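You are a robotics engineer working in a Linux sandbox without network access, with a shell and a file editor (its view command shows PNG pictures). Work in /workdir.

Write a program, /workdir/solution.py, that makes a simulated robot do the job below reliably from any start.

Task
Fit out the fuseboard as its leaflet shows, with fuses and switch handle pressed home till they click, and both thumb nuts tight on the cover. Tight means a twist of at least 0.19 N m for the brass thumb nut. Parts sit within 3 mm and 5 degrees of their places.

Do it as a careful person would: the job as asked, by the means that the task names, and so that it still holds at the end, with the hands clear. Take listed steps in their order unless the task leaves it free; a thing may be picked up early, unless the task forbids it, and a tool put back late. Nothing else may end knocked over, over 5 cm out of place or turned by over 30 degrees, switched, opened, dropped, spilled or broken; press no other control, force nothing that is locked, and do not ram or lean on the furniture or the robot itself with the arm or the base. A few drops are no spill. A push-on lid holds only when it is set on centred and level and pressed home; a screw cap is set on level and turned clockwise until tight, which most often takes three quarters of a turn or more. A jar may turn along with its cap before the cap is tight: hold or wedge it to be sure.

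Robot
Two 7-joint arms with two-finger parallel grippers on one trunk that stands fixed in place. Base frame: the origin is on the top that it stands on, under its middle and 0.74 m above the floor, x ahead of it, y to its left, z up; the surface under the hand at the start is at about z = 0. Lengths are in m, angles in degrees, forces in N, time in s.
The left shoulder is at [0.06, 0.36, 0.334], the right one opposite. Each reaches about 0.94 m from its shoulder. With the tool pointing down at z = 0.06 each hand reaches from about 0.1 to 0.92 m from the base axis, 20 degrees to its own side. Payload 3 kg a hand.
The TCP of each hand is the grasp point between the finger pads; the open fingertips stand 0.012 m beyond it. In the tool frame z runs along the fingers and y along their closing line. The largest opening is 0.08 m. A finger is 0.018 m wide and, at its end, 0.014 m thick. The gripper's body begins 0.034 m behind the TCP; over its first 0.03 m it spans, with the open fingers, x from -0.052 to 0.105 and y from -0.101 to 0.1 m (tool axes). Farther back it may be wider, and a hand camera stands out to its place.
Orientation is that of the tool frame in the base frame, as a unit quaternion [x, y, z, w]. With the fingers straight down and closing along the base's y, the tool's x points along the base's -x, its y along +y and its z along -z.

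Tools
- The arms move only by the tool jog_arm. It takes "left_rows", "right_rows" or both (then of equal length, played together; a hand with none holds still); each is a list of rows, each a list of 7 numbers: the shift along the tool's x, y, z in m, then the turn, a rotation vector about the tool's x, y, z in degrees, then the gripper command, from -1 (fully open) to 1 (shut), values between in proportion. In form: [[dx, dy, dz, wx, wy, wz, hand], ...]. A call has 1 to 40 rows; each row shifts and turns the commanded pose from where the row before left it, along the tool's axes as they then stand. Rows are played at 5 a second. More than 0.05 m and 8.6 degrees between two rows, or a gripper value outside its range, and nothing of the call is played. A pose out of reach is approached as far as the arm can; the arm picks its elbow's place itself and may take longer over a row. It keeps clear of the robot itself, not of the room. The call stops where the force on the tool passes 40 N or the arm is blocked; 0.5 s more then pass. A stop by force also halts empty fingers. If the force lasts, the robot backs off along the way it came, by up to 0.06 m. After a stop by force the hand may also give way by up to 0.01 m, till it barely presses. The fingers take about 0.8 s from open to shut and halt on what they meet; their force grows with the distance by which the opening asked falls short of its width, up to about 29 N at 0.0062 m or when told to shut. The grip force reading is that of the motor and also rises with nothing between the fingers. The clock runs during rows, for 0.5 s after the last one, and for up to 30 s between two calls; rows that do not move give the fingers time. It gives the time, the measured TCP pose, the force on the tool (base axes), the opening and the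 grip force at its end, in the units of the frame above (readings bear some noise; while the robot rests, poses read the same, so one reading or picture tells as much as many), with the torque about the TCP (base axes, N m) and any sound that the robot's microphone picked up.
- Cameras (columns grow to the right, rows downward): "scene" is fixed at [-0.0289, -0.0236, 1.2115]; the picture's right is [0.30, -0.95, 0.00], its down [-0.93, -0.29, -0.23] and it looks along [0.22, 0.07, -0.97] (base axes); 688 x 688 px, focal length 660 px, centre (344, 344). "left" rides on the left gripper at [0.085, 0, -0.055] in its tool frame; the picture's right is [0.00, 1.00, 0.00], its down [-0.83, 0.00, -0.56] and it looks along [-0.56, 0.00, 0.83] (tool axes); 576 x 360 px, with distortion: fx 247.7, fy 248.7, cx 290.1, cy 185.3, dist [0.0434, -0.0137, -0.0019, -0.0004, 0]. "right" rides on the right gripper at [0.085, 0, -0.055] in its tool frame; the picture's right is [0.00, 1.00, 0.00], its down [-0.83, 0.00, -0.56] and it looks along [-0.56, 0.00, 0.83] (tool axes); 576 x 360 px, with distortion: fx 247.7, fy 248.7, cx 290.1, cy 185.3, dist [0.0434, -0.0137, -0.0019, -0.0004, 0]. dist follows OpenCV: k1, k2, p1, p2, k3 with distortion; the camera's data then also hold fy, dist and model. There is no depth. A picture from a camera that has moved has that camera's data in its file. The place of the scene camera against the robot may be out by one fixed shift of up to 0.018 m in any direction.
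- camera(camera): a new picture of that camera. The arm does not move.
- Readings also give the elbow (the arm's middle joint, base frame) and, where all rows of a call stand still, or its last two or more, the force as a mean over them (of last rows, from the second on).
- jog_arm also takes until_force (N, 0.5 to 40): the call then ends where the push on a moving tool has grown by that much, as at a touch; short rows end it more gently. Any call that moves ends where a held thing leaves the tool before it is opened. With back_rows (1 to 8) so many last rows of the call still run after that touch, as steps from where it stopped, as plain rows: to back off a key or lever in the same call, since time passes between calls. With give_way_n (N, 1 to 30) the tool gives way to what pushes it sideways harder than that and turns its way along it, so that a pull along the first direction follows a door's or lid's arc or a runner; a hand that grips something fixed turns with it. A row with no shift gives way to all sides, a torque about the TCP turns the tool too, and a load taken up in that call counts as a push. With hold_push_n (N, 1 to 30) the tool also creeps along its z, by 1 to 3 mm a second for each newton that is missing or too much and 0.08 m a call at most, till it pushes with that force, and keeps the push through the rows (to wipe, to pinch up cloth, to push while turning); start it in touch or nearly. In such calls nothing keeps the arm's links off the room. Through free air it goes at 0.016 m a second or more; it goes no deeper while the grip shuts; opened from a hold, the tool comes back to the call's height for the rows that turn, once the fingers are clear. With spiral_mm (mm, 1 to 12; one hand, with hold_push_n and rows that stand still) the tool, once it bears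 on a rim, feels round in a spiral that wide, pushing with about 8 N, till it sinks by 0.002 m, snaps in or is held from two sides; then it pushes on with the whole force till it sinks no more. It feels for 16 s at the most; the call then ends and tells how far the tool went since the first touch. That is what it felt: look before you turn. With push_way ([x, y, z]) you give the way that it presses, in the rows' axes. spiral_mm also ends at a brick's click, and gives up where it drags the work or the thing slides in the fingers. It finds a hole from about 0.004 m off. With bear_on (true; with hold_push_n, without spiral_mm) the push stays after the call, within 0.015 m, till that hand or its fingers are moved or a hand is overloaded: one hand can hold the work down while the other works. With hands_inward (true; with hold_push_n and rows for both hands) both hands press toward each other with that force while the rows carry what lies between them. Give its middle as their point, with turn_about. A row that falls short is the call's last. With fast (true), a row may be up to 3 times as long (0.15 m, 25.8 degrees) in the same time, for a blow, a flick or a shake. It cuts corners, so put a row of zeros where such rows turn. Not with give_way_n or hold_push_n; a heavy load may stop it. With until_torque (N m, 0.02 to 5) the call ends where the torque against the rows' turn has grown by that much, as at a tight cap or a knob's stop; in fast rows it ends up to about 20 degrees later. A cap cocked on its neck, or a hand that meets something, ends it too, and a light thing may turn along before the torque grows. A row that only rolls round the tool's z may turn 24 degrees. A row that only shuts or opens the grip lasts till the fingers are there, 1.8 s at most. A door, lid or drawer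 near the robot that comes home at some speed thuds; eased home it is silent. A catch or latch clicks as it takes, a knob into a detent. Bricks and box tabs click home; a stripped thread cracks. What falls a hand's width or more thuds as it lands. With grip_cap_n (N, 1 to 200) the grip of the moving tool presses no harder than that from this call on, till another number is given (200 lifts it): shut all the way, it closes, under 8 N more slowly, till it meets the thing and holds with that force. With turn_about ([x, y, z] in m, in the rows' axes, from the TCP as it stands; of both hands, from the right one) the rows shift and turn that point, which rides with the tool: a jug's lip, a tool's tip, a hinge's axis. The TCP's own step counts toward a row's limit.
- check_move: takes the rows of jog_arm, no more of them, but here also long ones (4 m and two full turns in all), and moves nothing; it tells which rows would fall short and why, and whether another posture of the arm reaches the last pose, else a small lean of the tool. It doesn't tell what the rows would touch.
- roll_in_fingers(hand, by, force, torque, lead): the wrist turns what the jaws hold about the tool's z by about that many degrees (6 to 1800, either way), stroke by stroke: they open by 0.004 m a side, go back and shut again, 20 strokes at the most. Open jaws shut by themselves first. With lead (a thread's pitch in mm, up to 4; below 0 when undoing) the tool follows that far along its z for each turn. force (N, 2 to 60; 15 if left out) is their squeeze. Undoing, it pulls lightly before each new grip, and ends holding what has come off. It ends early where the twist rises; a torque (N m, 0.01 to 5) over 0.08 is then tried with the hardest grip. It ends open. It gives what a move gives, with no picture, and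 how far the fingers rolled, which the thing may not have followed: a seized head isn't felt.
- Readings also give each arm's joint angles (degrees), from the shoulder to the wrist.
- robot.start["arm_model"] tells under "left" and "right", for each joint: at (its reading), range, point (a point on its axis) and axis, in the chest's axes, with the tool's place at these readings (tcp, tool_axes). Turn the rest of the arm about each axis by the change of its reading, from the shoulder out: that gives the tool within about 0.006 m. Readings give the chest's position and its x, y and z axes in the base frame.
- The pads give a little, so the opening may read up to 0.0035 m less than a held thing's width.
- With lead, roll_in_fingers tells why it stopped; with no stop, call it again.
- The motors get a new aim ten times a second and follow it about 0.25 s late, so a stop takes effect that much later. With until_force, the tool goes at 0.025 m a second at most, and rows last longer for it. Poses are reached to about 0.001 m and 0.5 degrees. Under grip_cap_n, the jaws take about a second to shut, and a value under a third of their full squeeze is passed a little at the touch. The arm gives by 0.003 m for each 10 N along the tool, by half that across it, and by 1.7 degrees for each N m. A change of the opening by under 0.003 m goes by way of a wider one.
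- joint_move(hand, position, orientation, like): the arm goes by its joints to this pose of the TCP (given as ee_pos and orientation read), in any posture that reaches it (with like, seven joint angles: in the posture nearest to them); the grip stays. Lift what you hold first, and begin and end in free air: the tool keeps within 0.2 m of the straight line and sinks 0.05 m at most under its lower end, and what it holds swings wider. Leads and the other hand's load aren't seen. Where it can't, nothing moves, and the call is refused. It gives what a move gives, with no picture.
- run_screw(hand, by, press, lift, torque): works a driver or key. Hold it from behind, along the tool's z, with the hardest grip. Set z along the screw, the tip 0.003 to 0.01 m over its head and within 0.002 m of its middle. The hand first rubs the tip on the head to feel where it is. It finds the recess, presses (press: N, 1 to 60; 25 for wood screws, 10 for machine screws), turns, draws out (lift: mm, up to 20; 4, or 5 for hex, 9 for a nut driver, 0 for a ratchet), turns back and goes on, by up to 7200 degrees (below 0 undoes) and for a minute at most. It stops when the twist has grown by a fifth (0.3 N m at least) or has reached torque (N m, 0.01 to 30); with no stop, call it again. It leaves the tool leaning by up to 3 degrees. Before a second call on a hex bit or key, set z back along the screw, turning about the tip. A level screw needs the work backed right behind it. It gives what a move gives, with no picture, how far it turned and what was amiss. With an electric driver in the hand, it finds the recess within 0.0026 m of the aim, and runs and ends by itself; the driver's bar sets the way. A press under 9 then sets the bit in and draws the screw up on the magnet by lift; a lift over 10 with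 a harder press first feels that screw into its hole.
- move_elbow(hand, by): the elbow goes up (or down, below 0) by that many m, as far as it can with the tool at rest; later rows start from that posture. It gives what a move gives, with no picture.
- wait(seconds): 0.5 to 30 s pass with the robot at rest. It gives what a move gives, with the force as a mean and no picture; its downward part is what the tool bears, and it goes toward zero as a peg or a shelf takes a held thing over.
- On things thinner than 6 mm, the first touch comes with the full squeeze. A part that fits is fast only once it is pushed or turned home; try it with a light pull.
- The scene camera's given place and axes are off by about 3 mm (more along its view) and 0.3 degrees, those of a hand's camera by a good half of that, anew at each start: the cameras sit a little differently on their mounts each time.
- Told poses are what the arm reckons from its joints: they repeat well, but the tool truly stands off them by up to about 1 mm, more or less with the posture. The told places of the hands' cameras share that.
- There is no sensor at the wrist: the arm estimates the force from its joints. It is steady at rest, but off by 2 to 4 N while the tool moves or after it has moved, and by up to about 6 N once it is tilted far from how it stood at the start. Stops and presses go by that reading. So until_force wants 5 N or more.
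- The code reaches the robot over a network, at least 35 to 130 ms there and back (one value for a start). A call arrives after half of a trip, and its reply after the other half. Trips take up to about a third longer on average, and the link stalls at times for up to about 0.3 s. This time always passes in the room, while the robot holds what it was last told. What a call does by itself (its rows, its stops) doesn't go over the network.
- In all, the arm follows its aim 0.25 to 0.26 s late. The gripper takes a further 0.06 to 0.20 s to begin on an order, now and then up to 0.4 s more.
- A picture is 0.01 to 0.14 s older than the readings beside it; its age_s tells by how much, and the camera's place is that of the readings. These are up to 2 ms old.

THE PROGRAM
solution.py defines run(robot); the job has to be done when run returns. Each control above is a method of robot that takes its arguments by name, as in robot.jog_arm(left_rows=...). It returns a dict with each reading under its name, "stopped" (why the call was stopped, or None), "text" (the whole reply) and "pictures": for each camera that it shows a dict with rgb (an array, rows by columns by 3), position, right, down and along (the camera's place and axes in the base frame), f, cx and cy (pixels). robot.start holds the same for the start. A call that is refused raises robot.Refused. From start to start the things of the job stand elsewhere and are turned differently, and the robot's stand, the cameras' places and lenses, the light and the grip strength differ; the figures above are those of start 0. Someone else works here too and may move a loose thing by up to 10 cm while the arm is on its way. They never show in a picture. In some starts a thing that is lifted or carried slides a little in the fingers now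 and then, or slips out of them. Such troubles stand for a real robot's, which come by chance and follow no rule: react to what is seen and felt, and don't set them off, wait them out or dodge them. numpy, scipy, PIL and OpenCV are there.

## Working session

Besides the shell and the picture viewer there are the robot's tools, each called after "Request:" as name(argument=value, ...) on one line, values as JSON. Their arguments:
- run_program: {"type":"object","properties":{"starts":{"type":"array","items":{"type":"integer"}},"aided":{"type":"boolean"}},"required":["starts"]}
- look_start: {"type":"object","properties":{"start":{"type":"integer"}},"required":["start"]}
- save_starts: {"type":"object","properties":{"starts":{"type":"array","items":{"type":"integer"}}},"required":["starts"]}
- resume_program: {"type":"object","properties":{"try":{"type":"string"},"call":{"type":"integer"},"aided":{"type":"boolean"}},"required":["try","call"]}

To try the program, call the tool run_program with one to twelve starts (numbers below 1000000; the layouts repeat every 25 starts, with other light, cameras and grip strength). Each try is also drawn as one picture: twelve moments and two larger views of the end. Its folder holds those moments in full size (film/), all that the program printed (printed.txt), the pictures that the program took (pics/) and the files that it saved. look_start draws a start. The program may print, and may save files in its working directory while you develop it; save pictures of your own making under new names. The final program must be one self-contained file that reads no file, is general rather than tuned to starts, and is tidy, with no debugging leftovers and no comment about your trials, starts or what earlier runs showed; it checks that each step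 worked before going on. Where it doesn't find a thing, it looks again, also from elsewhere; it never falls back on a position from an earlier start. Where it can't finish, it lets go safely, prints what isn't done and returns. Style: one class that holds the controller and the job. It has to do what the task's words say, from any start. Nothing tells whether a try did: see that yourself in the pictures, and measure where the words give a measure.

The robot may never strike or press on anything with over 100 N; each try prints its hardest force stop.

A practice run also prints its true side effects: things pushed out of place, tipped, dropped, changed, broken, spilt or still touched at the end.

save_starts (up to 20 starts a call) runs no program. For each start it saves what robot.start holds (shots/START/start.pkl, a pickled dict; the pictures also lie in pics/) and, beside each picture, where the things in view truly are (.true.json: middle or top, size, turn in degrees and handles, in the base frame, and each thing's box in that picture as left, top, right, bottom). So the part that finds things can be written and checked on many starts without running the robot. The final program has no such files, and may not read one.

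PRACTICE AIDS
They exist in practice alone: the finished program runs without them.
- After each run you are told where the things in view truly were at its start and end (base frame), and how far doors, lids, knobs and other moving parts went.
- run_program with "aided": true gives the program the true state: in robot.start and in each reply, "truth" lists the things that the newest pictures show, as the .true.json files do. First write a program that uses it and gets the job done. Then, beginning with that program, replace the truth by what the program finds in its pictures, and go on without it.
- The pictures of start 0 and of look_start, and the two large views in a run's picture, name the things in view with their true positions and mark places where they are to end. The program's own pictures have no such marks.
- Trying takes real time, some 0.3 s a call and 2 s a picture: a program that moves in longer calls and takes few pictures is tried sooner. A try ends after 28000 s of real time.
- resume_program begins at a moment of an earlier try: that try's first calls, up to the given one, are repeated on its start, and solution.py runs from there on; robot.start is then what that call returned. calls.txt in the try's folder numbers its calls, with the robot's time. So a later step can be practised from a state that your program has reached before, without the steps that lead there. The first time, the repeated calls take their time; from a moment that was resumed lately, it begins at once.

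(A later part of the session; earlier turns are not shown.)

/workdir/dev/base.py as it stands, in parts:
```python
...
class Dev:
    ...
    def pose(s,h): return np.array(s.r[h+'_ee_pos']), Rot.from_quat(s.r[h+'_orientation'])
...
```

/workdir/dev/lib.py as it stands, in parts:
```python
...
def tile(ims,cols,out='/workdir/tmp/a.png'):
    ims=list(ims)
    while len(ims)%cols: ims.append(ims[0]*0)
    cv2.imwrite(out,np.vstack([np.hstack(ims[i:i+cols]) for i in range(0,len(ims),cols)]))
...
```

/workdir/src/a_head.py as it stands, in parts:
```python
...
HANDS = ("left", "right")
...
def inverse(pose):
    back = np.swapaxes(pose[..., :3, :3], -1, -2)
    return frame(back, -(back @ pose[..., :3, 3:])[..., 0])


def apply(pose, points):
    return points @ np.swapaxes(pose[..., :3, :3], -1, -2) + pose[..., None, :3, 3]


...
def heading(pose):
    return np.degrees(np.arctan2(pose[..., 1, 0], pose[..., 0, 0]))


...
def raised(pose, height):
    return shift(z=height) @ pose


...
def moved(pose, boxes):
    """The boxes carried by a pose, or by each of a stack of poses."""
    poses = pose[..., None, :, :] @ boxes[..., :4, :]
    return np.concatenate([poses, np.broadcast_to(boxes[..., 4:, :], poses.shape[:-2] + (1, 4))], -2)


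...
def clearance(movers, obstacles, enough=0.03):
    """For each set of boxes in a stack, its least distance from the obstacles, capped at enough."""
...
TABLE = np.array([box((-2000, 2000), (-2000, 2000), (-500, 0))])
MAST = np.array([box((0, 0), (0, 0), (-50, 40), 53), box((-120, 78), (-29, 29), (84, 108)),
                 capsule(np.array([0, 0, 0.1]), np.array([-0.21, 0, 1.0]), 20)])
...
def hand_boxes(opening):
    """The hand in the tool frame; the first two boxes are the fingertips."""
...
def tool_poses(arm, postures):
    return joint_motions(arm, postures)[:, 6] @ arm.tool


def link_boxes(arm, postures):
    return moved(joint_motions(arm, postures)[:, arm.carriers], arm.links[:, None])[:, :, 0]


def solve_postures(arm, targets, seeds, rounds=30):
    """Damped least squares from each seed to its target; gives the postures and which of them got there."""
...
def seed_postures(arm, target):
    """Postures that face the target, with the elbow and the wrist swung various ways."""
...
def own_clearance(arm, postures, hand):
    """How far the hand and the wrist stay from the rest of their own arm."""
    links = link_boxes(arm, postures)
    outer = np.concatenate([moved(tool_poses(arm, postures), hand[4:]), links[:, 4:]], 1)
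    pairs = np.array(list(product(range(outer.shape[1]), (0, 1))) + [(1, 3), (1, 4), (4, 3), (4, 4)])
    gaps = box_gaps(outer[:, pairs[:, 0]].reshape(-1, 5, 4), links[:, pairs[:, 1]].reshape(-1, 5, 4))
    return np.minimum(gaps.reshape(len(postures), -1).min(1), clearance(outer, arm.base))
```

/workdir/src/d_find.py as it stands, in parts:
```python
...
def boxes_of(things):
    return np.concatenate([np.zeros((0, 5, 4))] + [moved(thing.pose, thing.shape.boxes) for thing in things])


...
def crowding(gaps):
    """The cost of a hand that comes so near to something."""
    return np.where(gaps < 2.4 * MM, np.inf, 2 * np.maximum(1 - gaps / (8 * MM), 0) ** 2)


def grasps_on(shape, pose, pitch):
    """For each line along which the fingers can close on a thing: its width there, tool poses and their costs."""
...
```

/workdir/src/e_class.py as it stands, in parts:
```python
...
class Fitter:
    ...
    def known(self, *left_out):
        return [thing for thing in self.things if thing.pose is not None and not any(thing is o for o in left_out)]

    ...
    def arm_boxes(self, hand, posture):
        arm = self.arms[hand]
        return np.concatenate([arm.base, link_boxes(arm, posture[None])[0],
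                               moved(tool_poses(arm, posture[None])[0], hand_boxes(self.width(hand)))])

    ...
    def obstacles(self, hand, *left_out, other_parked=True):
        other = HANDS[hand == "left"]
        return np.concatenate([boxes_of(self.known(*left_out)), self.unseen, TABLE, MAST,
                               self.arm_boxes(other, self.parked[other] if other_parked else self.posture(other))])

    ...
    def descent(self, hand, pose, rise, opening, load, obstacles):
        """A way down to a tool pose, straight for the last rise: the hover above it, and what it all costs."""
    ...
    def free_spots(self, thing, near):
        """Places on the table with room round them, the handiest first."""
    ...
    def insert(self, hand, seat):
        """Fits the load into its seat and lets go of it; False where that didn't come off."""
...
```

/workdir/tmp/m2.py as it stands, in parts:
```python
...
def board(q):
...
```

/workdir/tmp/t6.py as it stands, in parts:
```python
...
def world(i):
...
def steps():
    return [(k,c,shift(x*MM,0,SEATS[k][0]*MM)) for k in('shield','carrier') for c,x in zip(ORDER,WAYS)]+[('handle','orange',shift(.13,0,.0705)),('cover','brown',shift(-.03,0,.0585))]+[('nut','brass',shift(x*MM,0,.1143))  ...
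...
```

```bash
cd /workdir; cat runs/018_start3/log.txt | grep -v camera | sed -e "s/'right_ee_pos.*right_wrist_torque/T/" -e "s/'right_width.*'fingers/'fingers/" | cut -c1-520 | tail -n +3
```

```text
#1 t314 jog_a r 9  (338.2 118.8 123.9 y-34.4 l179.4) F [-0.6, 0.6, -0.8] Tz 0.04 w36.2
NUT [([0.337, 0.119, 0.116], 57.0, [0.109, 0.123])]
#3 t323 roll_ r   (337.3 119.5 123.1 y175.3 l179.4) F [-1.2, 0.0, -0.4] Tz -0.01 w38.0
ROLL 150 0.08 ['clock: 322.8', T: [0.01, -0.2, -0.01]', 'fingers rolled': 150.0, 'strokes': 2}
NUT [([0.337, 0.119, 0.115], -94.0, [0.108, 0.122]), ([0.471, -0.022, 0.007], 90.0, [0.0, 0.014])]
#5 t325 jog_a r 6  (337.6 119.9 123.2 y-40.3 l179.7) F [-1.0, -0.5, -0.2] Tz 0.05 w36.0
#6 t340 roll_ r   (337.7 119.5 122.8 y-53.7 l179.6) F [-2.0, 0.5, -0.7] Tz -0.01 w38.0 STOP the twist at the wrist rose to the torque asked for
ROLL 150 0.08 ['clock: 340.0', T: [-0.23, -0.12, -0.01]', 'fingers rolled': 42.0, 'strokes': 2}
NUT [([0.337, 0.119, 0.115], -144.0, [0.108, 0.122])]
#8 t341 jog_a r 1  (337.8 119.8 122.9 y-29.7 l179.7) F [-1.2, 1.1, -0.2] Tz 0.0 w36.0
#9 t354 roll_ r   (337.7 119.7 122.9 y-29.3 l179.8) F [-1.6, -0.5, -0.9] Tz -0.04 w38.0 STOP the twist at the wrist rose to the torque asked for
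ROLL 150 0.08 ['clock: 353.9', T: [-0.02, -0.19, -0.04]', 'fingers rolled': 0.0, 'strokes': 2}
NUT [([0.337, 0.119, 0.115], -148.0, [0.108, 0.122])]
#11 t367 roll_ r   (337.5 119.7 122.8 y-29.3 l179.8) F [-2.6, -0.7, -1.6] Tz -0.06 w38.0 STOP the twist at the wrist rose to the torque asked for
ROLL 150 0.08 ['clock: 367.1', T: [-0.09, -0.26, -0.06]', 'fingers rolled': 0.0, 'strokes': 2}
NUT [([0.337, 0.119, 0.115], -150.0, [0.108, 0.122])]
#13 t387 roll_ r   (337.6 119.9 122.8 y-119.2 l179.8) F [-1.7, -1.2, -0.4] Tz 0.01 w38.0
ROLL 150 0.22 ['clock: 386.6', T: [0.08, -0.14, 0.01]', 'fingers rolled': 150.0, 'strokes': 3}
NUT [([0.337, 0.119, 0.115], -153.0, [0.108, 0.122]), ([0.471, -0.022, 0.007], 90.0, [0.0, 0.014])]
#15 t388 jog_a r 4  (338.2 119.6 122.9 y-23.1 l179.8) F [-0.6, 0.4, -0.2] Tz -0.08 w36.0
#16 t399 roll_ r   (337.1 119.4 122.9 y-173.1 l179.8) F [-1.8, 0.7, 0.1] Tz -0.07 w38.5
ROLL 150 0.22 ['clock: 398.8', T: [-0.06, -0.07, -0.07]', 'fingers rolled': 150.0, 'strokes': 2}
NUT [([0.338, 0.119, 0.115], -155.0, [0.108, 0.122]), ([0.471, -0.022, 0.007], 90.0, [0.0, 0.014])]
#18 t401 jog_a r 6  (336.7 119.8 123.4 y-28.5 l179.8) F [-1.8, -1.3, -1.0] Tz 0.1 w35.5
#19 t408 roll_ r   (337.9 120.4 122.9 y-89.2 l179.8) F [-1.1, -0.6, -0.3] Tz 0.06 w38.2
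ROLL 60 0.3 ['clock: 408.5', T: [-0.02, -0.29, 0.06]', 'fingers rolled': 60.0, 'strokes': 1}
NUT [([0.338, 0.119, 0.115], -155.0, [0.108, 0.122])]
#21 t410 jog_a r 3  (337.7 120.0 122.8 y-17.2 l179.7) F [-2.7, -0.4, 0.1] Tz 0.04 w36.2
#22 t417 roll_ r   (337.7 119.4 124.1 y-77.2 l179.7) F [-0.5, -0.1, -2.1] Tz -0.04 w38.5
ROLL 60 0.5 ['clock: 417.2', T: [-0.01, -0.01, -0.04]', 'fingers rolled': 60.0, 'strokes': 1}
NUT [([0.338, 0.119, 0.115], -155.0, [0.108, 0.122])]
#24 t419 jog_a r 2  (337.1 119.7 123.3 y-29.3 l179.9) F [-1.4, -0.5, -0.4] Tz -0.05 w36.5
#25 t420 jog_a r 1  (337.1 119.9 123.4 y-29.4 l179.9) F [-0.9, -0.4, 0.8] Tz -0.12 w23.8
#26 t421 jog_a r 3  (337.6 119.7 123.4 y-33.2 l179.9) F [-1.2, 0.2, -0.2] Tz 0.08 w23.5
NUT [([0.337, 0.119, 0.115], -155.0, [0.108, 0.122])]
#28 t422 jog_a r 3  (337.7 119.6 123.4 y-37.0 l179.8) F [-1.5, -0.8, -0.7] Tz 0.09 w23.5
NUT [([0.337, 0.119, 0.115], -156.0, [0.108, 0.122])]
#30 t423 jog_a r 3  (337.5 119.8 123.4 y-41.0 l179.9) F [-1.3, -0.4, -0.3] Tz 0.22 w23.5
NUT [([0.337, 0.119, 0.115], -159.0, [0.108, 0.122])]
#32 t425 jog_a r 3  (337.7 119.7 123.3 y-44.7 l180.0) F [-2.2, -0.9, 1.4] Tz 0.27 w23.5
NUT [([0.337, 0.119, 0.115], -162.0, [0.108, 0.122])]
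#34 t426 jog_a r 3  (337.6 119.8 123.3 y-48.8 l179.9) F [-0.2, -1.6, -0.1] Tz 0.18 w23.5
NUT [([0.337, 0.119, 0.115], -165.0, [0.108, 0.122])]
#36 t427 jog_a r 3  (337.5 119.9 123.3 y-52.8 l179.9) F [-1.5, 1.9, -2.1] Tz 0.29 w23.8
NUT [([0.337, 0.119, 0.115], -166.0, [0.108, 0.122])]
#38 t428 jog_a r 3  (337.6 119.8 123.3 y-56.9 l179.9) F [-1.7, 0.6, -0.6] Tz 0.16 w24.0
NUT [([0.337, 0.119, 0.115], -166.0, [0.108, 0.122])]
#40 t430 jog_a r 3  (337.5 120.2 123.2 y-60.9 l179.9) F [-1.9, 0.4, 1.3] Tz 0.12 w24.0
NUT [([0.337, 0.119, 0.115], -166.0, [0.108, 0.122])]
#42 t431 jog_a r 3  (337.8 119.7 123.2 y-65.1 l179.9) F [-2.7, -3.0, 0.5] Tz 0.09 w24.0
NUT [([0.337, 0.119, 0.115], -166.0, [0.108, 0.122])]
#44 t432 jog_a r 3  (337.6 120.0 123.1 y-69.2 l179.9) F [-1.6, -1.7, 0.5] Tz 0.03 w23.8
NUT [([0.337, 0.119, 0.115], -166.0, [0.108, 0.122])]
#46 t433 jog_a r 3  (337.6 120.1 123.1 y-73.3 l180.0) F [-2.6, -0.3, -0.9] Tz -0.05 w23.5
NUT [([0.337, 0.119, 0.115], -166.0, [0.108, 0.122])]
#48 t435 jog_a r 3  (337.7 120.0 123.1 y-77.0 l179.8) F [-1.1, -0.3, -2.0] Tz 0.22 w23.5
NUT [([0.337, 0.119, 0.115], -167.0, [0.108, 0.122])]
#50 t436 jog_a r 1  (337.7 120.0 123.1 y-77.0 l179.8) F [-1.0, 0.7, -2.2] Tz -0.01 w35.5
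#51 t439 jog_a r 8  (337.7 119.9 123.4 y-77.0 l179.8) F [-1.7, -0.4, -1.3] Tz 0.0 w24.0
#52 t440 jog_a r 4  (337.5 120.1 123.4 y-61.2 l179.9) F [-2.1, 0.7, -0.8] Tz -0.06 w24.8
cap 4 5.4
NUT [([0.337, 0.119, 0.115], -166.0, [0.108, 0.122])]
#54 t441 jog_a r 1  (337.5 120.1 123.4 y-61.2 l179.9) F [-2.2, 0.7, -0.6] Tz -0.09 w35.7
#55 t442 jog_a r 1  (338.1 119.1 123.6 y-77.5 l179.8) F [-1.4, -1.1, 0.2] Tz -0.01 w35.7
#56 t445 jog_a r 8  (337.8 119.7 123.5 y-77.2 l179.7) F [-0.9, -0.1, -1.0] Tz -0.04 w24.0
#57 t446 jog_a r 4  (337.6 120.2 123.5 y-61.2 l179.7) F [-1.1, 1.1, -2.7] Tz -0.09 w24.8
cap 8 9.8
NUT [([0.337, 0.119, 0.115], -166.0, [0.108, 0.122])]
#59 t448 jog_a r 1  (337.8 119.2 123.5 y-61.2 l179.7) F [-1.6, -0.7, -1.7] Tz -0.01 w35.5
#60 t449 jog_a r 1  (337.6 119.4 123.4 y-77.5 l179.8) F [-1.2, -0.2, -0.8] Tz 0.0 w35.5
#61 t452 jog_a r 8  (337.8 119.6 123.5 y-77.4 l179.8) F [-0.4, -0.5, 0.0] Tz -0.04 w24.0
#62 t453 jog_a r 4  (337.7 119.9 123.5 y-61.3 l179.7) F [-0.4, 0.8, -0.9] Tz -0.07 w24.5
cap 12 13.6
NUT [([0.337, 0.119, 0.115], -166.0, [0.108, 0.122])]
#64 t454 jog_a r 1  (337.6 119.9 123.4 y-61.3 l179.7) F [-0.7, -0.3, -0.4] Tz -0.05 w35.5
#65 t455 jog_a r 1  (338.3 119.6 124.1 y-77.7 l180.0) F [-2.0, -0.9, 0.2] Tz 0.01 w35.5
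#66 t458 jog_a r 8  (337.9 119.6 123.6 y-77.1 l180.0) F [-1.8, -1.7, -0.5] Tz 0.11 w24.0
#67 t459 jog_a r 4  (337.8 119.8 123.6 y-61.4 l179.9) F [-0.8, -1.4, -1.7] Tz -0.22 w24.5
cap 16 17.3
NUT [([0.337, 0.119, 0.115], -166.0, [0.108, 0.122])]
#69 t461 jog_a r 1  (337.8 119.8 123.5 y-61.3 l179.8) F [-1.6, -1.4, -1.3] Tz -0.08 w36.5
#70 t461 jog_a r 1  (338.2 119.8 123.8 y-77.7 l179.8) F [-0.7, -0.2, -0.7] Tz 0.02 w36.5
#71 t464 jog_a r 8  (337.8 119.8 123.6 y-77.4 l180.0) F [-0.2, -0.1, -0.8] Tz -0.14 w23.8
#72 t466 jog_a r 4  (337.6 120.1 123.6 y-61.2 l179.9) F [-1.5, -1.7, 0.9] Tz -0.17 w24.5
cap 20 21.4
NUT [([0.337, 0.119, 0.115], -166.0, [0.108, 0.122])]
#74 t467 jog_a r 1  (337.8 119.1 123.6 y-61.2 l179.9) F [-1.5, -0.5, -1.9] Tz -0.02 w36.2
#75 t468 jog_a r 1  (337.6 119.4 123.5 y-77.5 l179.8) F [-1.7, -0.8, -0.8] Tz -0.09 w36.2
#76 t471 jog_a r 8  (337.8 119.5 123.7 y-77.4 l179.9) F [-1.8, -0.6, -1.4] Tz 0.01 w23.8
#77 t472 jog_a r 4  (337.7 119.7 123.7 y-61.4 l179.9) F [-0.5, -0.9, 0.5] Tz -0.03 w24.3
cap 25 25.6
NUT [([0.337, 0.119, 0.115], -165.0, [0.108, 0.122])]
#79 t473 jog_a r 1  (337.7 119.7 123.6 y-61.4 l179.9) F [-1.5, -0.3, -0.2] Tz 0.04 w36.2
#80 t474 jog_a r 1  (338.2 119.3 123.5 y-77.3 l179.8) F [-1.0, 0.1, -1.0] Tz 0.0 w36.2
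```

```bash
cd /workdir; cat dev/x_fun.py; ls runs | tail -12; grep -l "bears" runs/01*/log.txt
```

```text
_insert = Fitter.insert
MODE = os.getcwd().split("start")[-1]
def insert(self, hand, seat):
    thing = self.loads[hand]
    if thing.kind not in ("carrier", "handle"): return _insert(self, hand, seat)
    way = self.way_to(hand, self.targets_at(thing, seat), 0.019)
    fitted = inverse(self.board.pose) @ way.target
    def F(): return np.array(self.readings[hand + "_wrist_force"]) @ self.board.pose[:3, :3]
    def st(tag, f0): L("ST", tag, "at", ((self.tool(hand) - goal)[:3, 3] @ self.board.pose[:3, :3] * 1e3).round(1), "dF", (F() - f0).round(1), self.readings.get("heard") or "")
    if MODE == "0": offs = [(0, 0), (0, 0), (1, 0), (-1, 0), (1.7, 0), (-1.7, 0), (2.5, 0), (-2.5, 0), (3.5, 0), (0, 1), (0, -1), (0, 1.7), (0, -1.7), (0, 2.5), (0, -2.5), (1.7, 1.7)]
    else: offs = [(0, 0), (0, 0), (2.5, 0), (-2.5, 0), (0, 2), (0, -2), (2, 2), (-3.5, 0)]
    for k, off in enumerate(offs):
        board = self.measure_board(self.measure_load(hand)); self.move_board(board)
        goal = board @ fitted @ inverse(thing.hold); aim = board @ shift(*np.array(off) * MM) @ fitted @ inverse(thing.hold)
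        if k == 0:
            self.glide(hand, raised(goal, 0.019)); continue
        self.glide(hand, raised(aim, 0.014)); self.glide(hand, raised(aim, 0.0095), step=0.003); f0 = F(); L("ST ---", thing.kind, off); st("free", 0 * f0)
        if MODE == "0":
            for z in (6.0, 5.0, 4.0, 3.0):
                self.glide(hand, raised(aim, z * MM), step=0.002); st("z%.0f" % z, f0)
                if (self.tool(hand) - goal)[2, 3] < 4.5 * MM: break
        else:
            self.glide(hand, raised(aim, 0.0045), step=0.002, until_force=5); st("touch", f0)
            t0 = self.readings["clock"]
            self.note(self.robot.jog_arm(**{hand + "_rows": [[0] * 6 + [1]] * 3}, hold_push_n=9, spiral_mm=4)); self.aims[hand] = self.tool(hand)
            st("spiral %.1fs" % (self.readings["clock"] - t0), f0); L("ST", [l for l in self.readings["text"].split("\n") if not l.startswith(("left", "right", "chest", "clock", "stops"))])
        if self.sounds: L("ST sounds", self.sounds); self.sounds.clear()
        self.glide(hand, raised(self.aims[hand], 0.015), step=0.005)
    return _insert(self, hand, seat)
Fitter.insert = insert
_carry = Fitter.carry_on
def carry_on(self):
    self.to_do = self.to_do[-3:] if MODE == "3" else [self.to_do[7], self.to_do[12]]
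    _carry(self)
Fitter.carry_on = carry_on
012_start23
012_start24
013_start0
014_start0
014_start3
015_start1
015_start3
016_start0
016_start3
016_start8
017_start3
018_start3
runs/016_start8/log.txt
```

```bash
cd /workdir; grep -E "ST |install|bears" runs/016_start8/log.txt | sed 's/^ *//' | cut -c1-260 | head -70
```

```text
> install carrier blue -78
ST --- carrier (0, 0)
ST free at [-0.6 -0.2 10.2] dF [-1.1  1.1  3.2] 
ST touch at [-0.8 -0.1  7.1] dF [ 0.7 -1.1 -0.4] 
#61 t149 jog_a r 3  (329.8 224.6 102.6 y3.6 l178.8) F [0.5, -0.6, 1.6] Tz -0.06 w17.3 STOP stopped in row 3 (right hand): it sank and bears again, or is held from two sides; the commanded pose is now t
ST spiral 10.3s at [0.9 0.6 2.8] dF [ 1.8 -0.6 -1.6] 
ST ['the right tool went since the first touch: [0.0007, -0.0016, -0.0031]', 'stopped in row 3 (right hand): it sank and bears again, or is held from two sides; the commanded pose is now the measured one']
ST --- carrier (2.5, 0)
ST free at [ 1.4 -0.3 10.5] dF [0.9 0.6 0.5] 
ST touch at [ 1.3 -0.1  7.6] dF [-0.3 -0.7  1.1] 
#67 t166 jog_a r 3  (329.3 224.7 100.7 y2.9 l178.9) F [0.9, 1.0, 1.3] Tz 0.02 w17.3 STOP stopped in row 3 (right hand): it sank and bears again, or is held from two sides; the commanded pose is now t HEARD snap
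ST spiral 11.9s at [0.8 0.1 1.2] dF [-1.9  0.4  0.8] snap
ST ['the right tool went since the first touch: [0.0002, 0.0001, -0.0048]', 'heard: snap', 'stopped in row 3 (right hand): it sank and bears again, or is held from two sides; the commanded pose is now the measured one']
ST sounds ['snap']
ST --- carrier (-2.5, 0)
ST free at [-2.3  0.2  9.5] dF [0.6 0.6 3.1] 
ST touch at [-2.9  0.5  8. ] dF [ 0.   0.3 -0.3] 
#73 t183 jog_a r 3  (329.6 225.3 100.2 y3.3 l179.5) F [0.3, -0.2, 3.2] Tz -0.05 w17.3 STOP stopped in row 3 (right hand): it sank and bears again, or is held from two sides; the commanded pose is now t HEARD snap
ST spiral 12.4s at [0.1 1.2 0.5] dF [-0.4 -0.3  0.1] snap
ST ['the right tool went since the first touch: [0.0011, -0.0029, -0.0077]', 'heard: snap', 'stopped in row 3 (right hand): it sank and bears again, or is held from two sides; the commanded pose is now the measured one']
ST sounds ['pop', 'snap']
ST --- carrier (0, 2)
ST free at [-0.6  0.9 10.4] dF [-0.6 -1.5  3.5] 
ST touch at [-0.7  1.   6.9] dF [ 0.5  0.9 -0.7] 
#79 t197 jog_a r 3  (329.1 226.2 102.9 y3.3 l178.4) F [2.0, -0.3, 1.4] Tz -0.02 w17.3 STOP stopped in row 3 (right hand): it sank and bears again, or is held from two sides; the commanded pose is now t
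ST spiral 8.6s at [-1.1  1.9  3.9] dF [ 1.   3.4 -2.1] 
ST ['the right tool went since the first touch: [0.0006, 0.0005, -0.0029]', 'stopped in row 3 (right hand): it sank and bears again, or is held from two sides; the commanded pose is now the measured one']
ST sounds ['pop']
ST --- carrier (0, -2)
ST free at [ 0.1 -2.  10. ] dF [-0.  -0.5  2.7] 
ST touch at [ 0.1 -3.8  4.1] dF [ 0.2 -4.   1. ] 
ST spiral 16.0s at [  4.2 -14.3  -1.7] dF [-2.4  2.7  6. ] 
ST ['the right tool went since the first touch: [-0.0097, -0.0052, -0.0006]']
ST --- carrier (2, 2)
ST free at [1.7 0.3 7.2] dF [-0.2  0.2  6.8] 
ST touch at [0.7 0.5 5.8] dF [-1.8  0.4 -4.6] 
#91 t232 jog_a r 3  (328.3 224.3 101.9 y3.9 l177.2) F [-0.3, 1.1, 2.4] Tz -0.02 w17.3 STOP stopped in row 3 (right hand): it sank and bears again, or is held from two sides; the commanded pose is now t
ST spiral 9.6s at [1.2 1.1 2.7] dF [-0.9 -0.4 -4.4] 
ST ['the right tool went since the first touch: [0.0008, 0.0, -0.0031]', 'stopped in row 3 (right hand): it sank and bears again, or is held from two sides; the commanded pose is now the measured one']
ST --- carrier (-3.5, 0)
ST free at [-4.4 -0.4  9.9] dF [0.2 1.  2.8] 
ST touch at [-4.6 -0.3  8.2] dF [-0.  -0.3  0.4] 
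#97 t244 jog_a r 3  (326.6 235.5 96.4 y2.9 l176.1) F [-0.8, 0.2, 3.3] Tz -0.07 w17.3 STOP stopped in row 3 (right hand): it sank and bears again, or is held from two sides; the commanded pose is now t
ST spiral 6.5s at [-10.2  -0.1  -2.7] dF [-0.4 -1.8  0.5] 
ST ['the right tool went since the first touch: [-0.0004, 0.0056, -0.0109]', 'stopped in row 3 (right hand): it sank and bears again, or is held from two sides; the commanded pose is now the measured one']
ST --- carrier (0, 0)
ST free at [-0.1 -0.1 10. ] dF [-1.   0.5  2.1] 
ST touch at [-0.8 -0.2  6.4] dF [ 1.3 -0.9  4. ] 
#175 t321 jog_a r 3  (325.1 222.7 103.3 y3.7 l175.9) F [0.5, 1.8, 3.5] Tz -0.04 w17.3 STOP stopped in row 3 (right hand): it sank and bears again, or is held from two sides; the commanded pose is now t
ST spiral 8.3s at [ 1.7 -0.2  3.9] dF [-0.8  0.2  1.4] 
ST ['the right tool went since the first touch: [0.0004, -0.0023, -0.0024]', 'stopped in row 3 (right hand): it sank and bears again, or is held from two sides; the commanded pose is now the measured one']
ST --- carrier (2.5, 0)
ST free at [2.1 0.3 9.6] dF [0.5 0.8 1.9] 
ST touch at [1.7 0.1 6.5] dF [ 0.4 -0.1  0.1] 
#181 t334 jog_a r 3  (325.4 225.4 102.8 y3.9 l176.1) F [1.4, -0.9, 2.3] Tz 0.0 w17.3 STOP stopped in row 3 (right hand): it sank and bears again, or is held from two sides; the commanded pose is now t
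ST spiral 7.7s at [-0.9  0.1  3.3] dF [0.5 0.6 0.4] 
ST ['the right tool went since the first touch: [-0.0001, 0.0023, -0.0025]', 'stopped in row 3 (right hand): it sank and bears again, or is held from two sides; the commanded pose is now the measured one']
ST --- carrier (-2.5, 0)
ST free at [-2.6 -0.   9.6] dF [-0.5 -0.5  2.6] 
ST touch at [-1.8 -0.3  6.7] dF [ 0.5  0.6 -0.1] 
#187 t349 jog_a r 3  (326.0 223.5 102.9 y3.8 l176.5) F [-0.4, -0.4, 2.6] Tz 0.12 w17.3 STOP stopped in row 3 (right hand): it sank and bears again, or is held from two sides; the commanded pose is now t
ST spiral 11.0s at [1.1 0.7 3.3] dF [0.9 0.  0. ] 
ST ['the right tool went since the first touch: [0.0011, -0.0031, -0.0032]', 'stopped in row 3 (right hand): it sank and bears again, or is held from two sides; the commanded pose is now the measured one']
ST --- carrier (0, 2)
ST free at [-0.3  1.1  9.9] dF [ 0.4 -1.5  1.6] 
ST touch at [-0.7  1.2  7.2] dF [-1.3  0.8 -0.6] 
#193 t360 jog_a r 3  (325.3 223.0 104.2 y2.8 l174.7) F [1.3, 0.5, 1.6] Tz -0.04 w17.3 STOP stopped in row 3 (right hand): it sank and bears again, or is held from two sides; the commanded pose is now t
ST spiral 5.5s at [1.4 0.  4.8] dF [-0.8  2.9  0. ] 
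ST ['the right tool went since the first touch: [-0.0008, -0.0024, -0.0013]', 'stopped in row 3 (right hand): it sank and bears again, or is held from two sides; the commanded pose is now the measured one']
ST --- carrier (0, -2)
```

```bash
cd /workdir; cat tmp/t6.py; cat dev/data.py; ls tmp | head -60
```

```text
import sys; sys.path.insert(0,'dev')
from lib import *
exec(open('src/e_class.py').read())
def world(i):
    st=pickle.load(open(f'shots/{i}/start.pkl','rb')); f=Fitter(SimpleNamespace(start=st)); f.unseen=NOTHING
    for k,p,pose in pickle.load(open(f'tmp/world{i}.pkl','rb')):
        t=[t for t in f.things if t.kind==k][0] if k in PATCHES else f.add(k,p); t.pose=pose
    if i==13: [t for t in f.things if t.kind=='carrier' and lean(t.pose)>170][0].pose=shift(.056,.197)@turn('z',[t for t in truth(13) if abs(t['centre'][0]-.056)<.002][0]['yaw'])
    f.readings=dict(st)
    f.table=ConvexHull(np.vstack([apply(t.pose,t.shape.corners)[:,:2] for t in f.known()]))
    for h in HANDS: f.readings[h+'_joint angles']=np.degrees(f.parked[h])
    return f
def steps():
    return [(k,c,shift(x*MM,0,SEATS[k][0]*MM)) for k in('shield','carrier') for c,x in zip(ORDER,WAYS)]+[('handle','orange',shift(.13,0,.0705)),('cover','brown',shift(-.03,0,.0585))]+[('nut','brass',shift(x*MM,0,.1143)) for x in STUDS]
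if __name__=='__main__':
  for i in map(int,sys.argv[1:]):
    f=world(i); s='%2d'%i; t0=time.time(); worst=0
    for k,c,seat in steps():
        t=[t for t in f.things if t.kind==k and t.paint==c and t.seat is None][0]; t1=time.time()
        for n in range(4):
            p=f.plan_to_seat(t,t.pose,seat)
            if p: break
            d=f.plan_detour(t,t.pose,seat); s+=' [%s %s (%.2f,%.2f) lean %.0f: '%(c,k,*t.pose[:2,3],lean(t.pose))
            if d is None: s+='NONE]'; break
            s+='%s %.0f>%.0f c%.1f to (%.2f,%.2f) lean %.0f]'%(d.hand[0],180-lean(d.pick.pose),180-lean(d.target@inverse(d.hold)),d.cost,*d.target[:2,3],lean(d.target)); t.pose=d.target
        if not p: t.seat=seat; t.pose=f.board.pose@seat; s+=' FAIL'; continue
        s+=' %s%.0f'%(p.hand[0],180-lean(p.pick.pose))+('!%.0f'%p.cost)*int(p.cost>3.5); t.seat=seat; t.pose=f.board.pose@seat; worst=max(worst,time.time()-t1)
        for h in HANDS: f.readings[h+'_joint angles']=np.degrees(p.pick.posture if h==p.hand else f.parked[h])
    print(s,'%.0fs/%.0f'%(time.time()-t0,worst),flush=True)
import pickle,glob,json,numpy as np
def rundir(i): return sorted(glob.glob(f'/workdir/runs/01[012]_start{i}'))[0]
def shots(i,pat='*'): return [pickle.load(open(f,'rb')) for f in sorted(glob.glob(rundir(i)+f'/[0-9]*_{pat}.pkl'))]
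def truth(i):
    out=[]
    L=[t for p in shots(i) for t in p['truth'] or []]+pickle.load(open(rundir(i)+'/start.pk','rb'))['truth']
    for t in L:
        if 'size' in t and not any(u['name']==t['name'] and np.linalg.norm(np.subtract(u['centre'],t['centre']))<.01 for u in out): out.append(t)
    return out
M.pkl
a.png
b.png
ba.py
big0.pkl
big1.pkl
big10.pkl
big11.pkl
big12.pkl
big13.pkl
big14.pkl
big15.pkl
big16.pkl
big17.pkl
big18.pkl
big19.pkl
big2.pkl
big20.pkl
big21.pkl
big22.pkl
big23.pkl
big24.pkl
big3.pkl
big4.pkl
big5.pkl
big6.pkl
big7.pkl
big8.pkl
big9.pkl
c.png
col.py
crops.py
fake.py
h.png
lay.png
leaf.py
m0.png
m1.png
m1.py
m2.png
m2.py
m3.png
m3.py
m4.png
mm.py
mont.py
n.png
o1.py
o1.txt
o2.py
o2.txt
offL.npy
ov.py
pk.py
pole.py
qb.pkl
qb2.pkl
reach.py
s.png
t1.py
```

```bash
cd /workdir; export OMP_NUM_THREADS=1 OPENBLAS_NUM_THREADS=1; (timeout 550 python tmp/t6.py 1 2 4 5 > tmp/pa.txt 2>&1 &) ; timeout 550 python tmp/t6.py 9 17 21 19 20 14 > tmp/pb.txt 2>&1; sleep 5; cat tmp/pa.txt tmp/pb.txt; ls tmp/*.py | tr '\n' ' '
```

```text
 1 r10 [blue shield (0.14,-0.02) lean 0: l 0>0 c2.4 to (0.40,-0.30) lean 0] r0 r0 l0 [white shield (0.50,-0.09) lean 0: l 0>0 c1.7 to (0.43,-0.35) lean 0] l0 l0 r0 r0 r0 l0 r10 [yellow carrier (0.16,0.26) lean 97: NONE] FAIL l0 l0 l10 l0 28s/9
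 2 r0 r10!4 r10 [green shield (0.23,-0.50) lean 0: r 28>28 c3.6 to (0.65,0.03) lean 0] l0 l10 r10 r0 l0 r0 l0 l0 [yellow carrier (0.33,0.10) lean 95: NONE] FAIL r28 r0 r0 [brass nut (0.22,-0.32) lean 0: NONE] FAIL 98s/6
 4 l10 l0 l0 [green shield (0.20,-0.28) lean 0: l 20>20 c4.5 to (0.43,-0.27) lean 0] l0 [white shield (0.06,-0.20) lean 0: l 10>10 c2.3 to (0.43,-0.27) lean 0] l0 r10 l0 r0 r0 [green carrier (0.10,0.48) lean 97: NONE] FAIL r10 r0 r10 l0 l10 l0 23s/5
 5 r0 r0 r0 l10 l0 r0 l33!4 [blue carrier (0.27,0.37) lean 97: NONE] FAIL l28 l0 l40!5 r0 r0 l0 l10 l0 22s/6
 9 r0 r0 r0 r10 r0 [yellow shield (0.12,-0.07) lean 0: l 10>10 c2.3 to (0.40,-0.22) lean 0] r10 [red carrier (0.28,0.44) lean 97: NONE] FAIL l20 l20 l10 l20 l0 r0 l10 r0 r0 27s/8
17 r0 r0 r0 r0 l20!4 r0 l0 r0 l10 [green carrier (0.19,0.48) lean 0: l 40>40 c3.8 to (0.43,-0.20) lean 0] l0 [white carrier (0.37,0.41) lean 97: NONE] FAIL [yellow carrier (0.36,0.50) lean 97: l 10>10 c5.4 to (0.49,-0.18) lean 97] [yellow carrier (0.49,-0.18) lean 97: l 33>64 c7.8 to (0.40,-0.22) lean 0] l0 l0 r0 l0 l10 29s/7
21 l20!4 r0 l10 l10 r0 r0 r0 r0 l40!5 l10 r0 [yellow carrier (0.23,0.37) lean 97: NONE] FAIL l0 l10 l10 r10 35s/11
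19 l0 [blue shield (0.20,-0.46) lean 0: r 40>40 c5.0 to (0.45,-0.47) lean 0] r0 r20 [green shield (0.39,-0.33) lean 0: r 10>10 c2.5 to (0.40,-0.42) lean 0] r10 [white shield (0.20,-0.29) lean 0: NONE] FAIL [yellow shield (0.49,-0.23) lean 0: r 10>10 c1.8 to (0.43,-0.45) lean 0] r10 r0 l0 l0 r0 r0 l0 r10 r0 r0 r0 37s/5
20 r10 [blue shield (0.10,-0.04) lean 0: l 33>33 c4.8 to (0.10,-0.12) lean 0] l0 [white shield (0.21,-0.30) lean 0: NONE] FAIL l10 l0 l0 r0 r0 r0 r20 [white carrier (0.10,0.08) lean 0: r 0>0 c0.8 to (0.40,0.25) lean 0] r0 l0 r10 l10 l10 l10 40s/5
14 l10 r0 l0 l0 r20 l20!4 l0 l0 r0 l0 l10 [yellow carrier (0.21,0.11) lean 97: r 0>0 c3.8 to (0.52,0.18) lean 97] l56!7 l0 r0 l0 l0 16s/4
tmp/ba.py tmp/col.py tmp/crops.py tmp/fake.py tmp/leaf.py tmp/m1.py tmp/m2.py tmp/m3.py tmp/mm.py tmp/mont.py tmp/o1.py tmp/o2.py tmp/ov.py tmp/pk.py tmp/pole.py tmp/reach.py tmp/t1.py tmp/t2.py tmp/t3.py tmp/t4.py tmp/t5.py tmp/t6.py tmp/t7.py tmp/tr.py tmp/tr2.py tmp/u1.py tmp/u2.py tmp/u3.py tmp/u4.py 
```

```bash
cd /workdir; export OMP_NUM_THREADS=1 OPENBLAS_NUM_THREADS=1; cat > tmp/v1.py <<'E'
import sys; sys.path.insert(0,'tmp')
from t6 import *
def upto(i,test):
    f=world(i)
    for k,c,seat in steps():
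        t=[t for t in f.things if t.kind==k and t.paint==c and t.seat is None][0]
        if test(t): return f,t,seat
        t.seat=seat; t.pose=f.board.pose@seat
def near(x,y): return lambda t: np.hypot(t.pose[0,3]-x,t.pose[1,3]-y)<.012
CASES=[(1,.16,.26),(2,.33,.10),(2,.22,-.32),(4,.10,.48),(5,.27,.37),(9,.28,.44),(17,.37,.41),(17,.36,.5),(21,.23,.37),(19,.2,-.29),(20,.21,-.3),(14,.21,.11)]
if __name__=='__main__':
  for i,x,y in CASES:
    f,t,seat=upto(i,near(x,y)); print(i,t.kind,t.pose[:3,3],'low corner %.1f'%(apply(t.pose,t.shape.corners)[:,2].min()*1e3),'up',t.pose[:3,2],'base',f.arms['left'].point[0,:2])
    around=np.concatenate([boxes_of(f.known(t)),TABLE,MAST]+[a.base for a in f.arms.values()])
    s=''
    for pitch in (0,10,-10,20,-20,28,-28,33,-33,40,48,52,56):
        n=0;ok=''
        for w,tools,costs in grasps_on(t.shape,t.pose,pitch):
            g=clearance(moved(tools,hand_boxes(w+.005)),around,.01); c=costs+crowding(g)
            if np.isfinite(c).any():
                k=c.argmin(); n+=1
                for h in HANDS:
                    if f.descent(h,tools[k],.04,w+.005,moved(inverse(tools[k])@t.pose,t.shape.boxes),f.obstacles(h,t)): ok+=h[0]
        s+=' %d:%d%s'%(pitch,n,ok[:4])
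    print('   ',s,len(f.free_spots(t,t.pose[:3,3])),flush=True)
E
timeout 550 python tmp/v1.py
```

```text
1 carrier [0.161 0.264 0.014] low corner 0.2 up [ 0.898 -0.422 -0.122] base [0.06 0.36]
     0:1 10:0 -10:0 20:0 -20:0 28:0 -28:0 33:0 -33:0 40:0 48:0 52:0 56:0 10
2 carrier [0.328 0.101 0.024] low corner 0.4 up [ 0.929  0.359 -0.087] base [0.06 0.36]
     0:0 10:0 -10:0 20:0 -20:0 28:0 -28:0 33:0 -33:0 40:0 48:0 52:0 56:0 10
2 nut [ 0.219 -0.325  0.   ] low corner 0.2 up [-0. -0.  1.] base [0.06 0.36]
     0:1 10:6 -10:0 20:0 -20:0 28:0 -28:0 33:0 -33:0 40:0 48:0 52:0 56:0 10
4 carrier [0.102 0.477 0.014] low corner -0.2 up [-0.836  0.535 -0.122] base [0.06 0.36]
     0:0 10:0 -10:0 20:0 -20:0 28:0 -28:0 33:0 -33:0 40:0 48:0 52:0 56:0 10
5 carrier [0.266 0.374 0.014] low corner 0.1 up [-0.555 -0.823 -0.122] base [0.06 0.36]
     0:0 10:0 -10:0 20:0 -20:0 28:0 -28:0 33:0 -33:0 40:0 48:0 52:0 56:0 10
9 carrier [0.276 0.443 0.013] low corner -0.3 up [-0.76  -0.638 -0.122] base [0.06 0.36]
     0:0 10:0 -10:0 20:0 -20:0 28:1 -28:1 33:0 -33:0 40:0 48:0 52:0 56:0 10
17 carrier [0.37  0.409 0.014] low corner 0.3 up [-0.756 -0.644 -0.122] base [0.06 0.36]
     0:0 10:0 -10:0 20:0 -20:0 28:0 -28:0 33:0 -33:0 40:0 48:0 52:0 56:0 10
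17 carrier [0.356 0.495 0.014] low corner 0.2 up [ 0.231 -0.965 -0.122] base [0.06 0.36]
     0:2 10:2ll -10:2l 20:0 -20:0 28:0 -28:0 33:0 -33:0 40:0 48:0 52:0 56:0 10
21 carrier [0.233 0.37  0.014] low corner 0.0 up [-0.866  0.485 -0.122] base [0.06 0.36]
     0:1 10:1 -10:1 20:1 -20:1 28:1 -28:1 33:0 -33:0 40:0 48:0 52:0 56:0 10
19 shield [ 0.205 -0.286  0.   ] low corner 0.2 up [0. 0. 1.] base [0.06 0.36]
     0:1 10:2 -10:0 20:1 -20:0 28:1 -28:0 33:0 -33:0 40:0 48:0 52:0 56:0 10
20 shield [ 0.211 -0.304 -0.001] low corner -0.7 up [ 0. -0.  1.] base [0.06 0.36]
     0:2 10:1 -10:0 20:1 -20:0 28:1 -28:0 33:1 -33:0 40:0 48:0 52:0 56:0 10
14 carrier [0.21  0.108 0.014] low corner 0.3 up [-0.049 -0.991 -0.122] base [0.06 0.36]
     0:1r 10:0 -10:0 20:0 -20:0 28:0 -28:0 33:0 -33:0 40:0 48:0 52:0 56:0 10
```

```bash
cd /workdir; export OMP_NUM_THREADS=1 OPENBLAS_NUM_THREADS=1; cat > tmp/v2.py <<'E'
import sys; sys.path.insert(0,'tmp')
from v1 import *
def top(f,t,extra=(),R=.19,S=380):
    im=np.full((S,S,3),255,np.uint8); c=t.pose[:2,3]
    def px(p): return np.int32(np.round((p[:,:2]-c)[:,::-1]*-S/2/R+S/2))
    def bx(b,col):
        h=b[4,:3]; P=apply(b[:4],np.array(list(product((1,-1),repeat=3)))*h); r=b[4,3]
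        P=np.vstack([P+r*np.array([np.cos(a),np.sin(a),0]) for a in np.arange(0,6.28,.4)]); cv2.polylines(im,[cv2.convexHull(px(P))],True,col,1,cv2.LINE_AA)
    for u in f.known():
        for b in moved(u.pose,u.shape.boxes): bx(b,(0,0,255) if u is t else (0,0,0))
    for b in np.concatenate([MAST]+[a.base for a in f.arms.values()]): bx(b,(255,0,0))
    for b in extra: bx(b,(0,160,0))
    return im
if __name__=='__main__':
    ims=[]
    for i,x,y in CASES:
        f,t,seat=upto(i,near(x,y)); im=top(f,t); cv2.putText(im,str(i),(5,20),0,.7,(0,0,0),2); ims.append(im)
    tile(ims,4)
E
timeout 550 python tmp/v2.py
```

```text
(no output)
```

View /workdir/tmp/a.png

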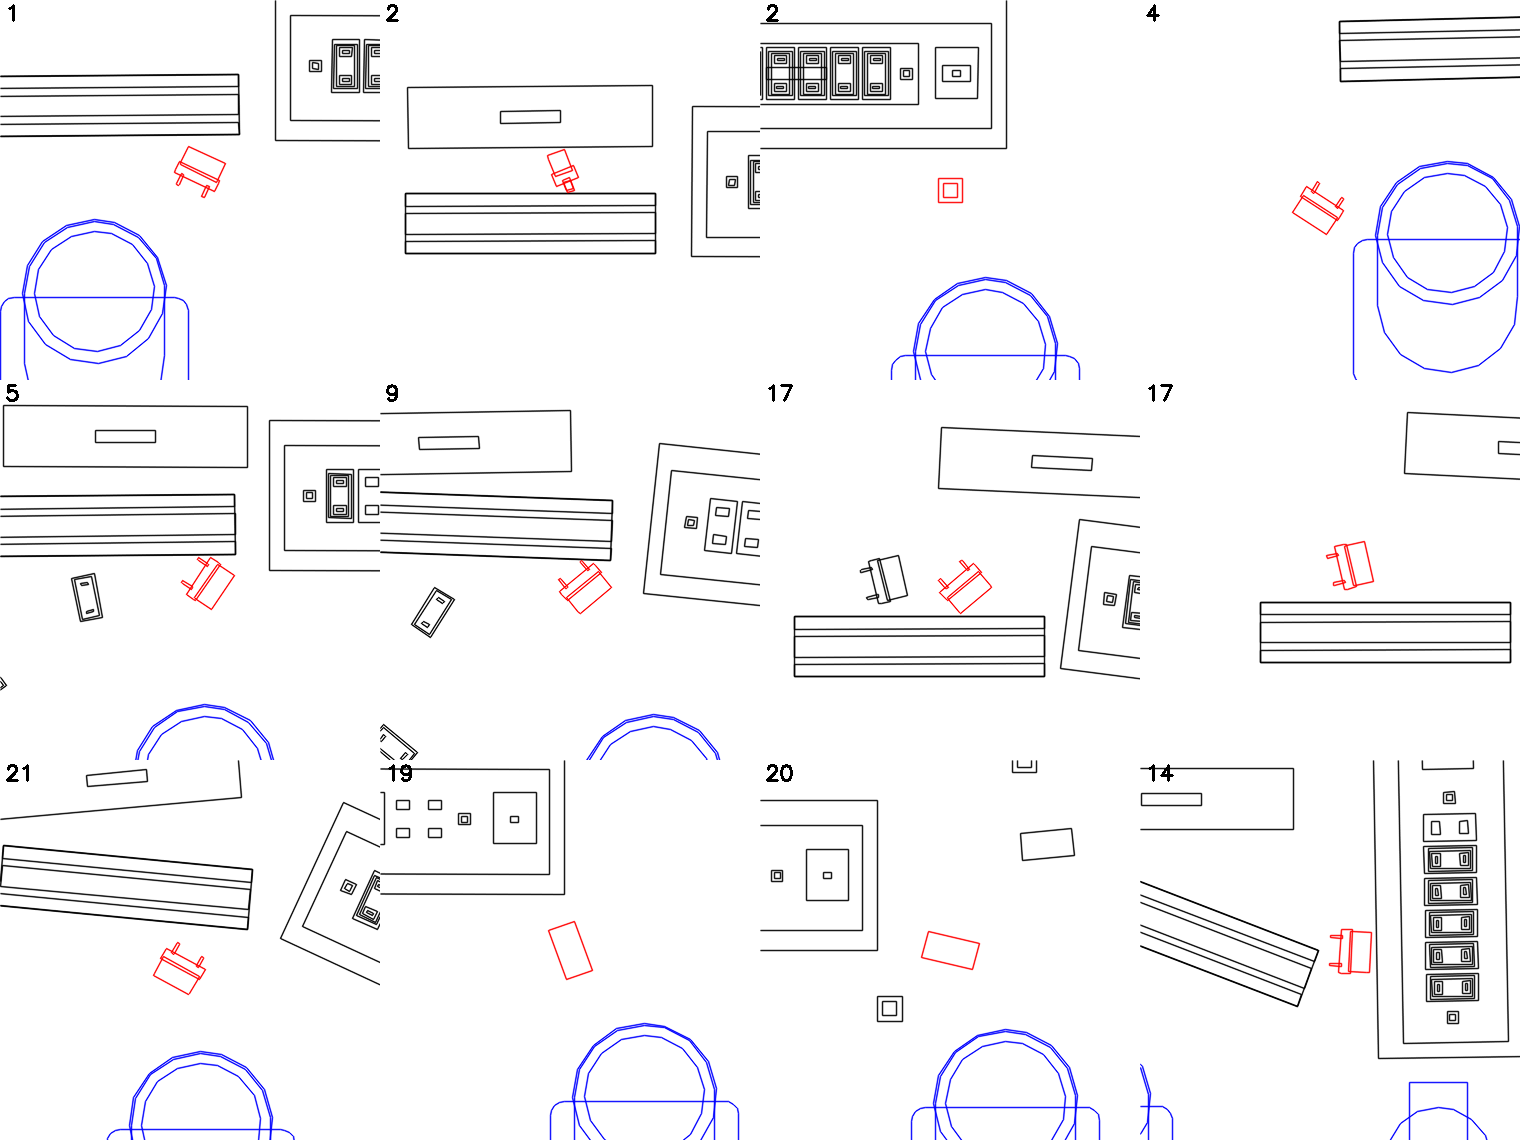

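```bash
cd /workdir; export OMP_NUM_THREADS=1 OPENBLAS_NUM_THREADS=1; cat > tmp/v3.py <<'E'
import sys; sys.path.insert(0,'tmp')
from v1 import *
for i,x,y in CASES:
    if i in (17,14,5,4): continue
    f,t,seat=upto(i,near(x,y)); print(i,t.kind,t.pose[:3,3])
    around=np.concatenate([boxes_of(f.known(t)),TABLE,MAST]+[a.base for a in f.arms.values()])
    for pitch in (0,10,-10,20,28):
        n=0
        for w,tools,costs in grasps_on(t.shape,t.pose,pitch):
            g=clearance(moved(tools,hand_boxes(w+.005)),around,.01); c=costs+crowding(g)
            if np.isfinite(c).any() and n<2:
                k=c.argmin(); n+=1; s='  p%d w%.0f yaw%.0f gap%.1f'%(pitch,w*1e3,heading(tools[k]),g[k]*1e3)
                for h in HANDS:
                    arm=f.arms[h]; o=HANDS[h=='left']; gr=hand_boxes(w+.005)
                    for up in (0,.04,.16):
                        P=raised(tools[k],up); q,ok=solve_postures(arm,P,seed_postures(arm,P)); q=q[ok]
                        if not len(q): s+=' | %s noIK'%h[0]; continue
                        T=moved(tool_poses(arm,q),gr); Lk=link_boxes(arm,q)[:,2:]; ob=f.arm_boxes(o,f.parked[o])
                        m=np.array([clearance(T,ob),clearance(Lk,ob)-.005,clearance(Lk,around[:-8])-.005,own_clearance(arm,q,gr)+.005]); b=m.min(0).argmax()
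                        s+=' | %s '%h[0]+','.join('%.0f'%v for v in m[:,b]*1e3)
                print(s,flush=True)
print(np.degrees(f.arms['left'].limits).T, f.arms['left'].point)
E
timeout 550 python tmp/v3.py
```

```text
1 carrier [0.161 0.264 0.014]
  p0 w41 yaw-25 gap2.6 | l 30,25,25,35 | l 30,25,25,35 | l noIK | r 23,25,25,35 | r 7,25,25,35 | r -24,25,25,35
2 carrier [0.328 0.101 0.024]
2 nut [ 0.219 -0.325  0.   ]
  p0 w25 yaw165 gap4.4 | l 4,25,25,35 | l -10,25,25,35 | l -22,18,25,35 | r 30,25,25,9 | r 30,25,25,15 | r noIK
  p10 w25 yaw-165 gap2.5 | l 3,25,25,35 | l 3,25,25,35 | l -29,25,25,35 | r 30,25,25,8 | r 30,25,25,8 | r noIK
  p10 w25 yaw-150 gap2.5 | l 3,25,24,35 | l 3,25,25,35 | l -28,12,-0,35 | r 30,25,25,8 | r 30,25,25,8 | r noIK
9 carrier [0.276 0.443 0.013]
  p28 w41 yaw-140 gap3.7 | l 30,25,25,35 | l 30,25,25,12 | l 30,25,25,35 | r noIK | r noIK | r noIK
21 carrier [0.233 0.37  0.014]
  p0 w41 yaw151 gap5.6 | l 30,25,25,12 | l noIK | l noIK | r -4,-34,25,35 | r -23,-39,25,35 | r -51,-50,25,35
  p10 w41 yaw151 gap5.7 | l 30,25,25,19 | l 30,25,25,23 | l noIK | r 13,-2,25,35 | r 4,-26,25,35 | r -42,-33,25,35
  p-10 w41 yaw-29 gap5.7 | l 30,25,25,16 | l 30,25,25,16 | l noIK | r 11,6,25,35 | r 4,-24,25,35 | r -56,-49,25,35
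  p20 w41 yaw151 gap4.5 | l 30,25,25,28 | l 30,25,25,29 | l noIK | r 23,21,25,35 | r 24,-4,25,35 | r -17,-13,25,35
  p28 w41 yaw151 gap8.8 | l 30,25,12,35 | l 30,25,25,35 | l noIK | r 30,25,25,35 | r 30,7,25,35 | r 2,2,25,35
19 shield [ 0.205 -0.286  0.   ]
  p0 w27 yaw20 gap6.7 | l 8,25,25,35 | l -9,25,25,35 | l -28,25,25,35 | r 30,25,25,35 | r 30,25,25,11 | r noIK
  p10 w27 yaw20 gap5.2 | l -20,25,25,35 | l -45,25,25,35 | l -47,25,25,35 | r 30,25,25,3 | r noIK | r noIK
  p10 w27 yaw-160 gap5.2 | l 6,25,25,35 | l 6,25,25,35 | l -15,25,25,35 | r 30,25,25,11 | r 30,25,25,11 | r noIK
  p20 w27 yaw-160 gap6.1 | l 23,25,25,35 | l 23,25,25,35 | l -9,25,18,35 | r 30,25,5,28 | r 30,25,25,28 | r noIK
  p28 w27 yaw-160 gap3.1 | l 30,25,25,35 | l 30,25,25,35 | l -16,25,25,35 | r noIK | r noIK | r noIK
20 shield [ 0.211 -0.304 -0.001]
  p0 w27 yaw76 gap4.2 | l 4,25,25,35 | l -9,25,25,35 | l -45,17,22,35 | r 30,25,25,9 | r 30,25,25,13 | r noIK
  p0 w27 yaw-104 gap4.2 | l 4,25,25,35 | l -9,25,25,35 | l -34,25,25,35 | r 30,25,25,9 | r 30,25,25,21 | r noIK
  p10 w27 yaw-104 gap2.5 | l 3,25,25,35 | l 12,25,25,35 | l -18,25,25,35 | r 30,25,25,8 | r 30,25,25,17 | r noIK
  p20 w27 yaw-104 gap5.3 | l 9,25,25,35 | l 12,25,25,35 | l 1,25,25,35 | r 30,25,15,14 | r 30,25,25,17 | r noIK
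  p28 w27 yaw-104 gap4.5 | l 19,25,25,35 | l 20,25,25,35 | l 7,25,25,35 | r 30,25,-14,24 | r 30,25,25,25 | r noIK
[[-164.  -99. -164.    6. -164.  -33. -209.]
 [ 164.   99.  164.  174.  164.  179.  119.]] [[0.06  0.36  0.334]
 [0.06  0.36  0.334]
 [0.114 0.332 0.644]
 [0.183 0.288 0.628]
 [0.509 0.079 0.568]
 [0.509 0.079 0.568]
 [0.583 0.031 0.461]]
```

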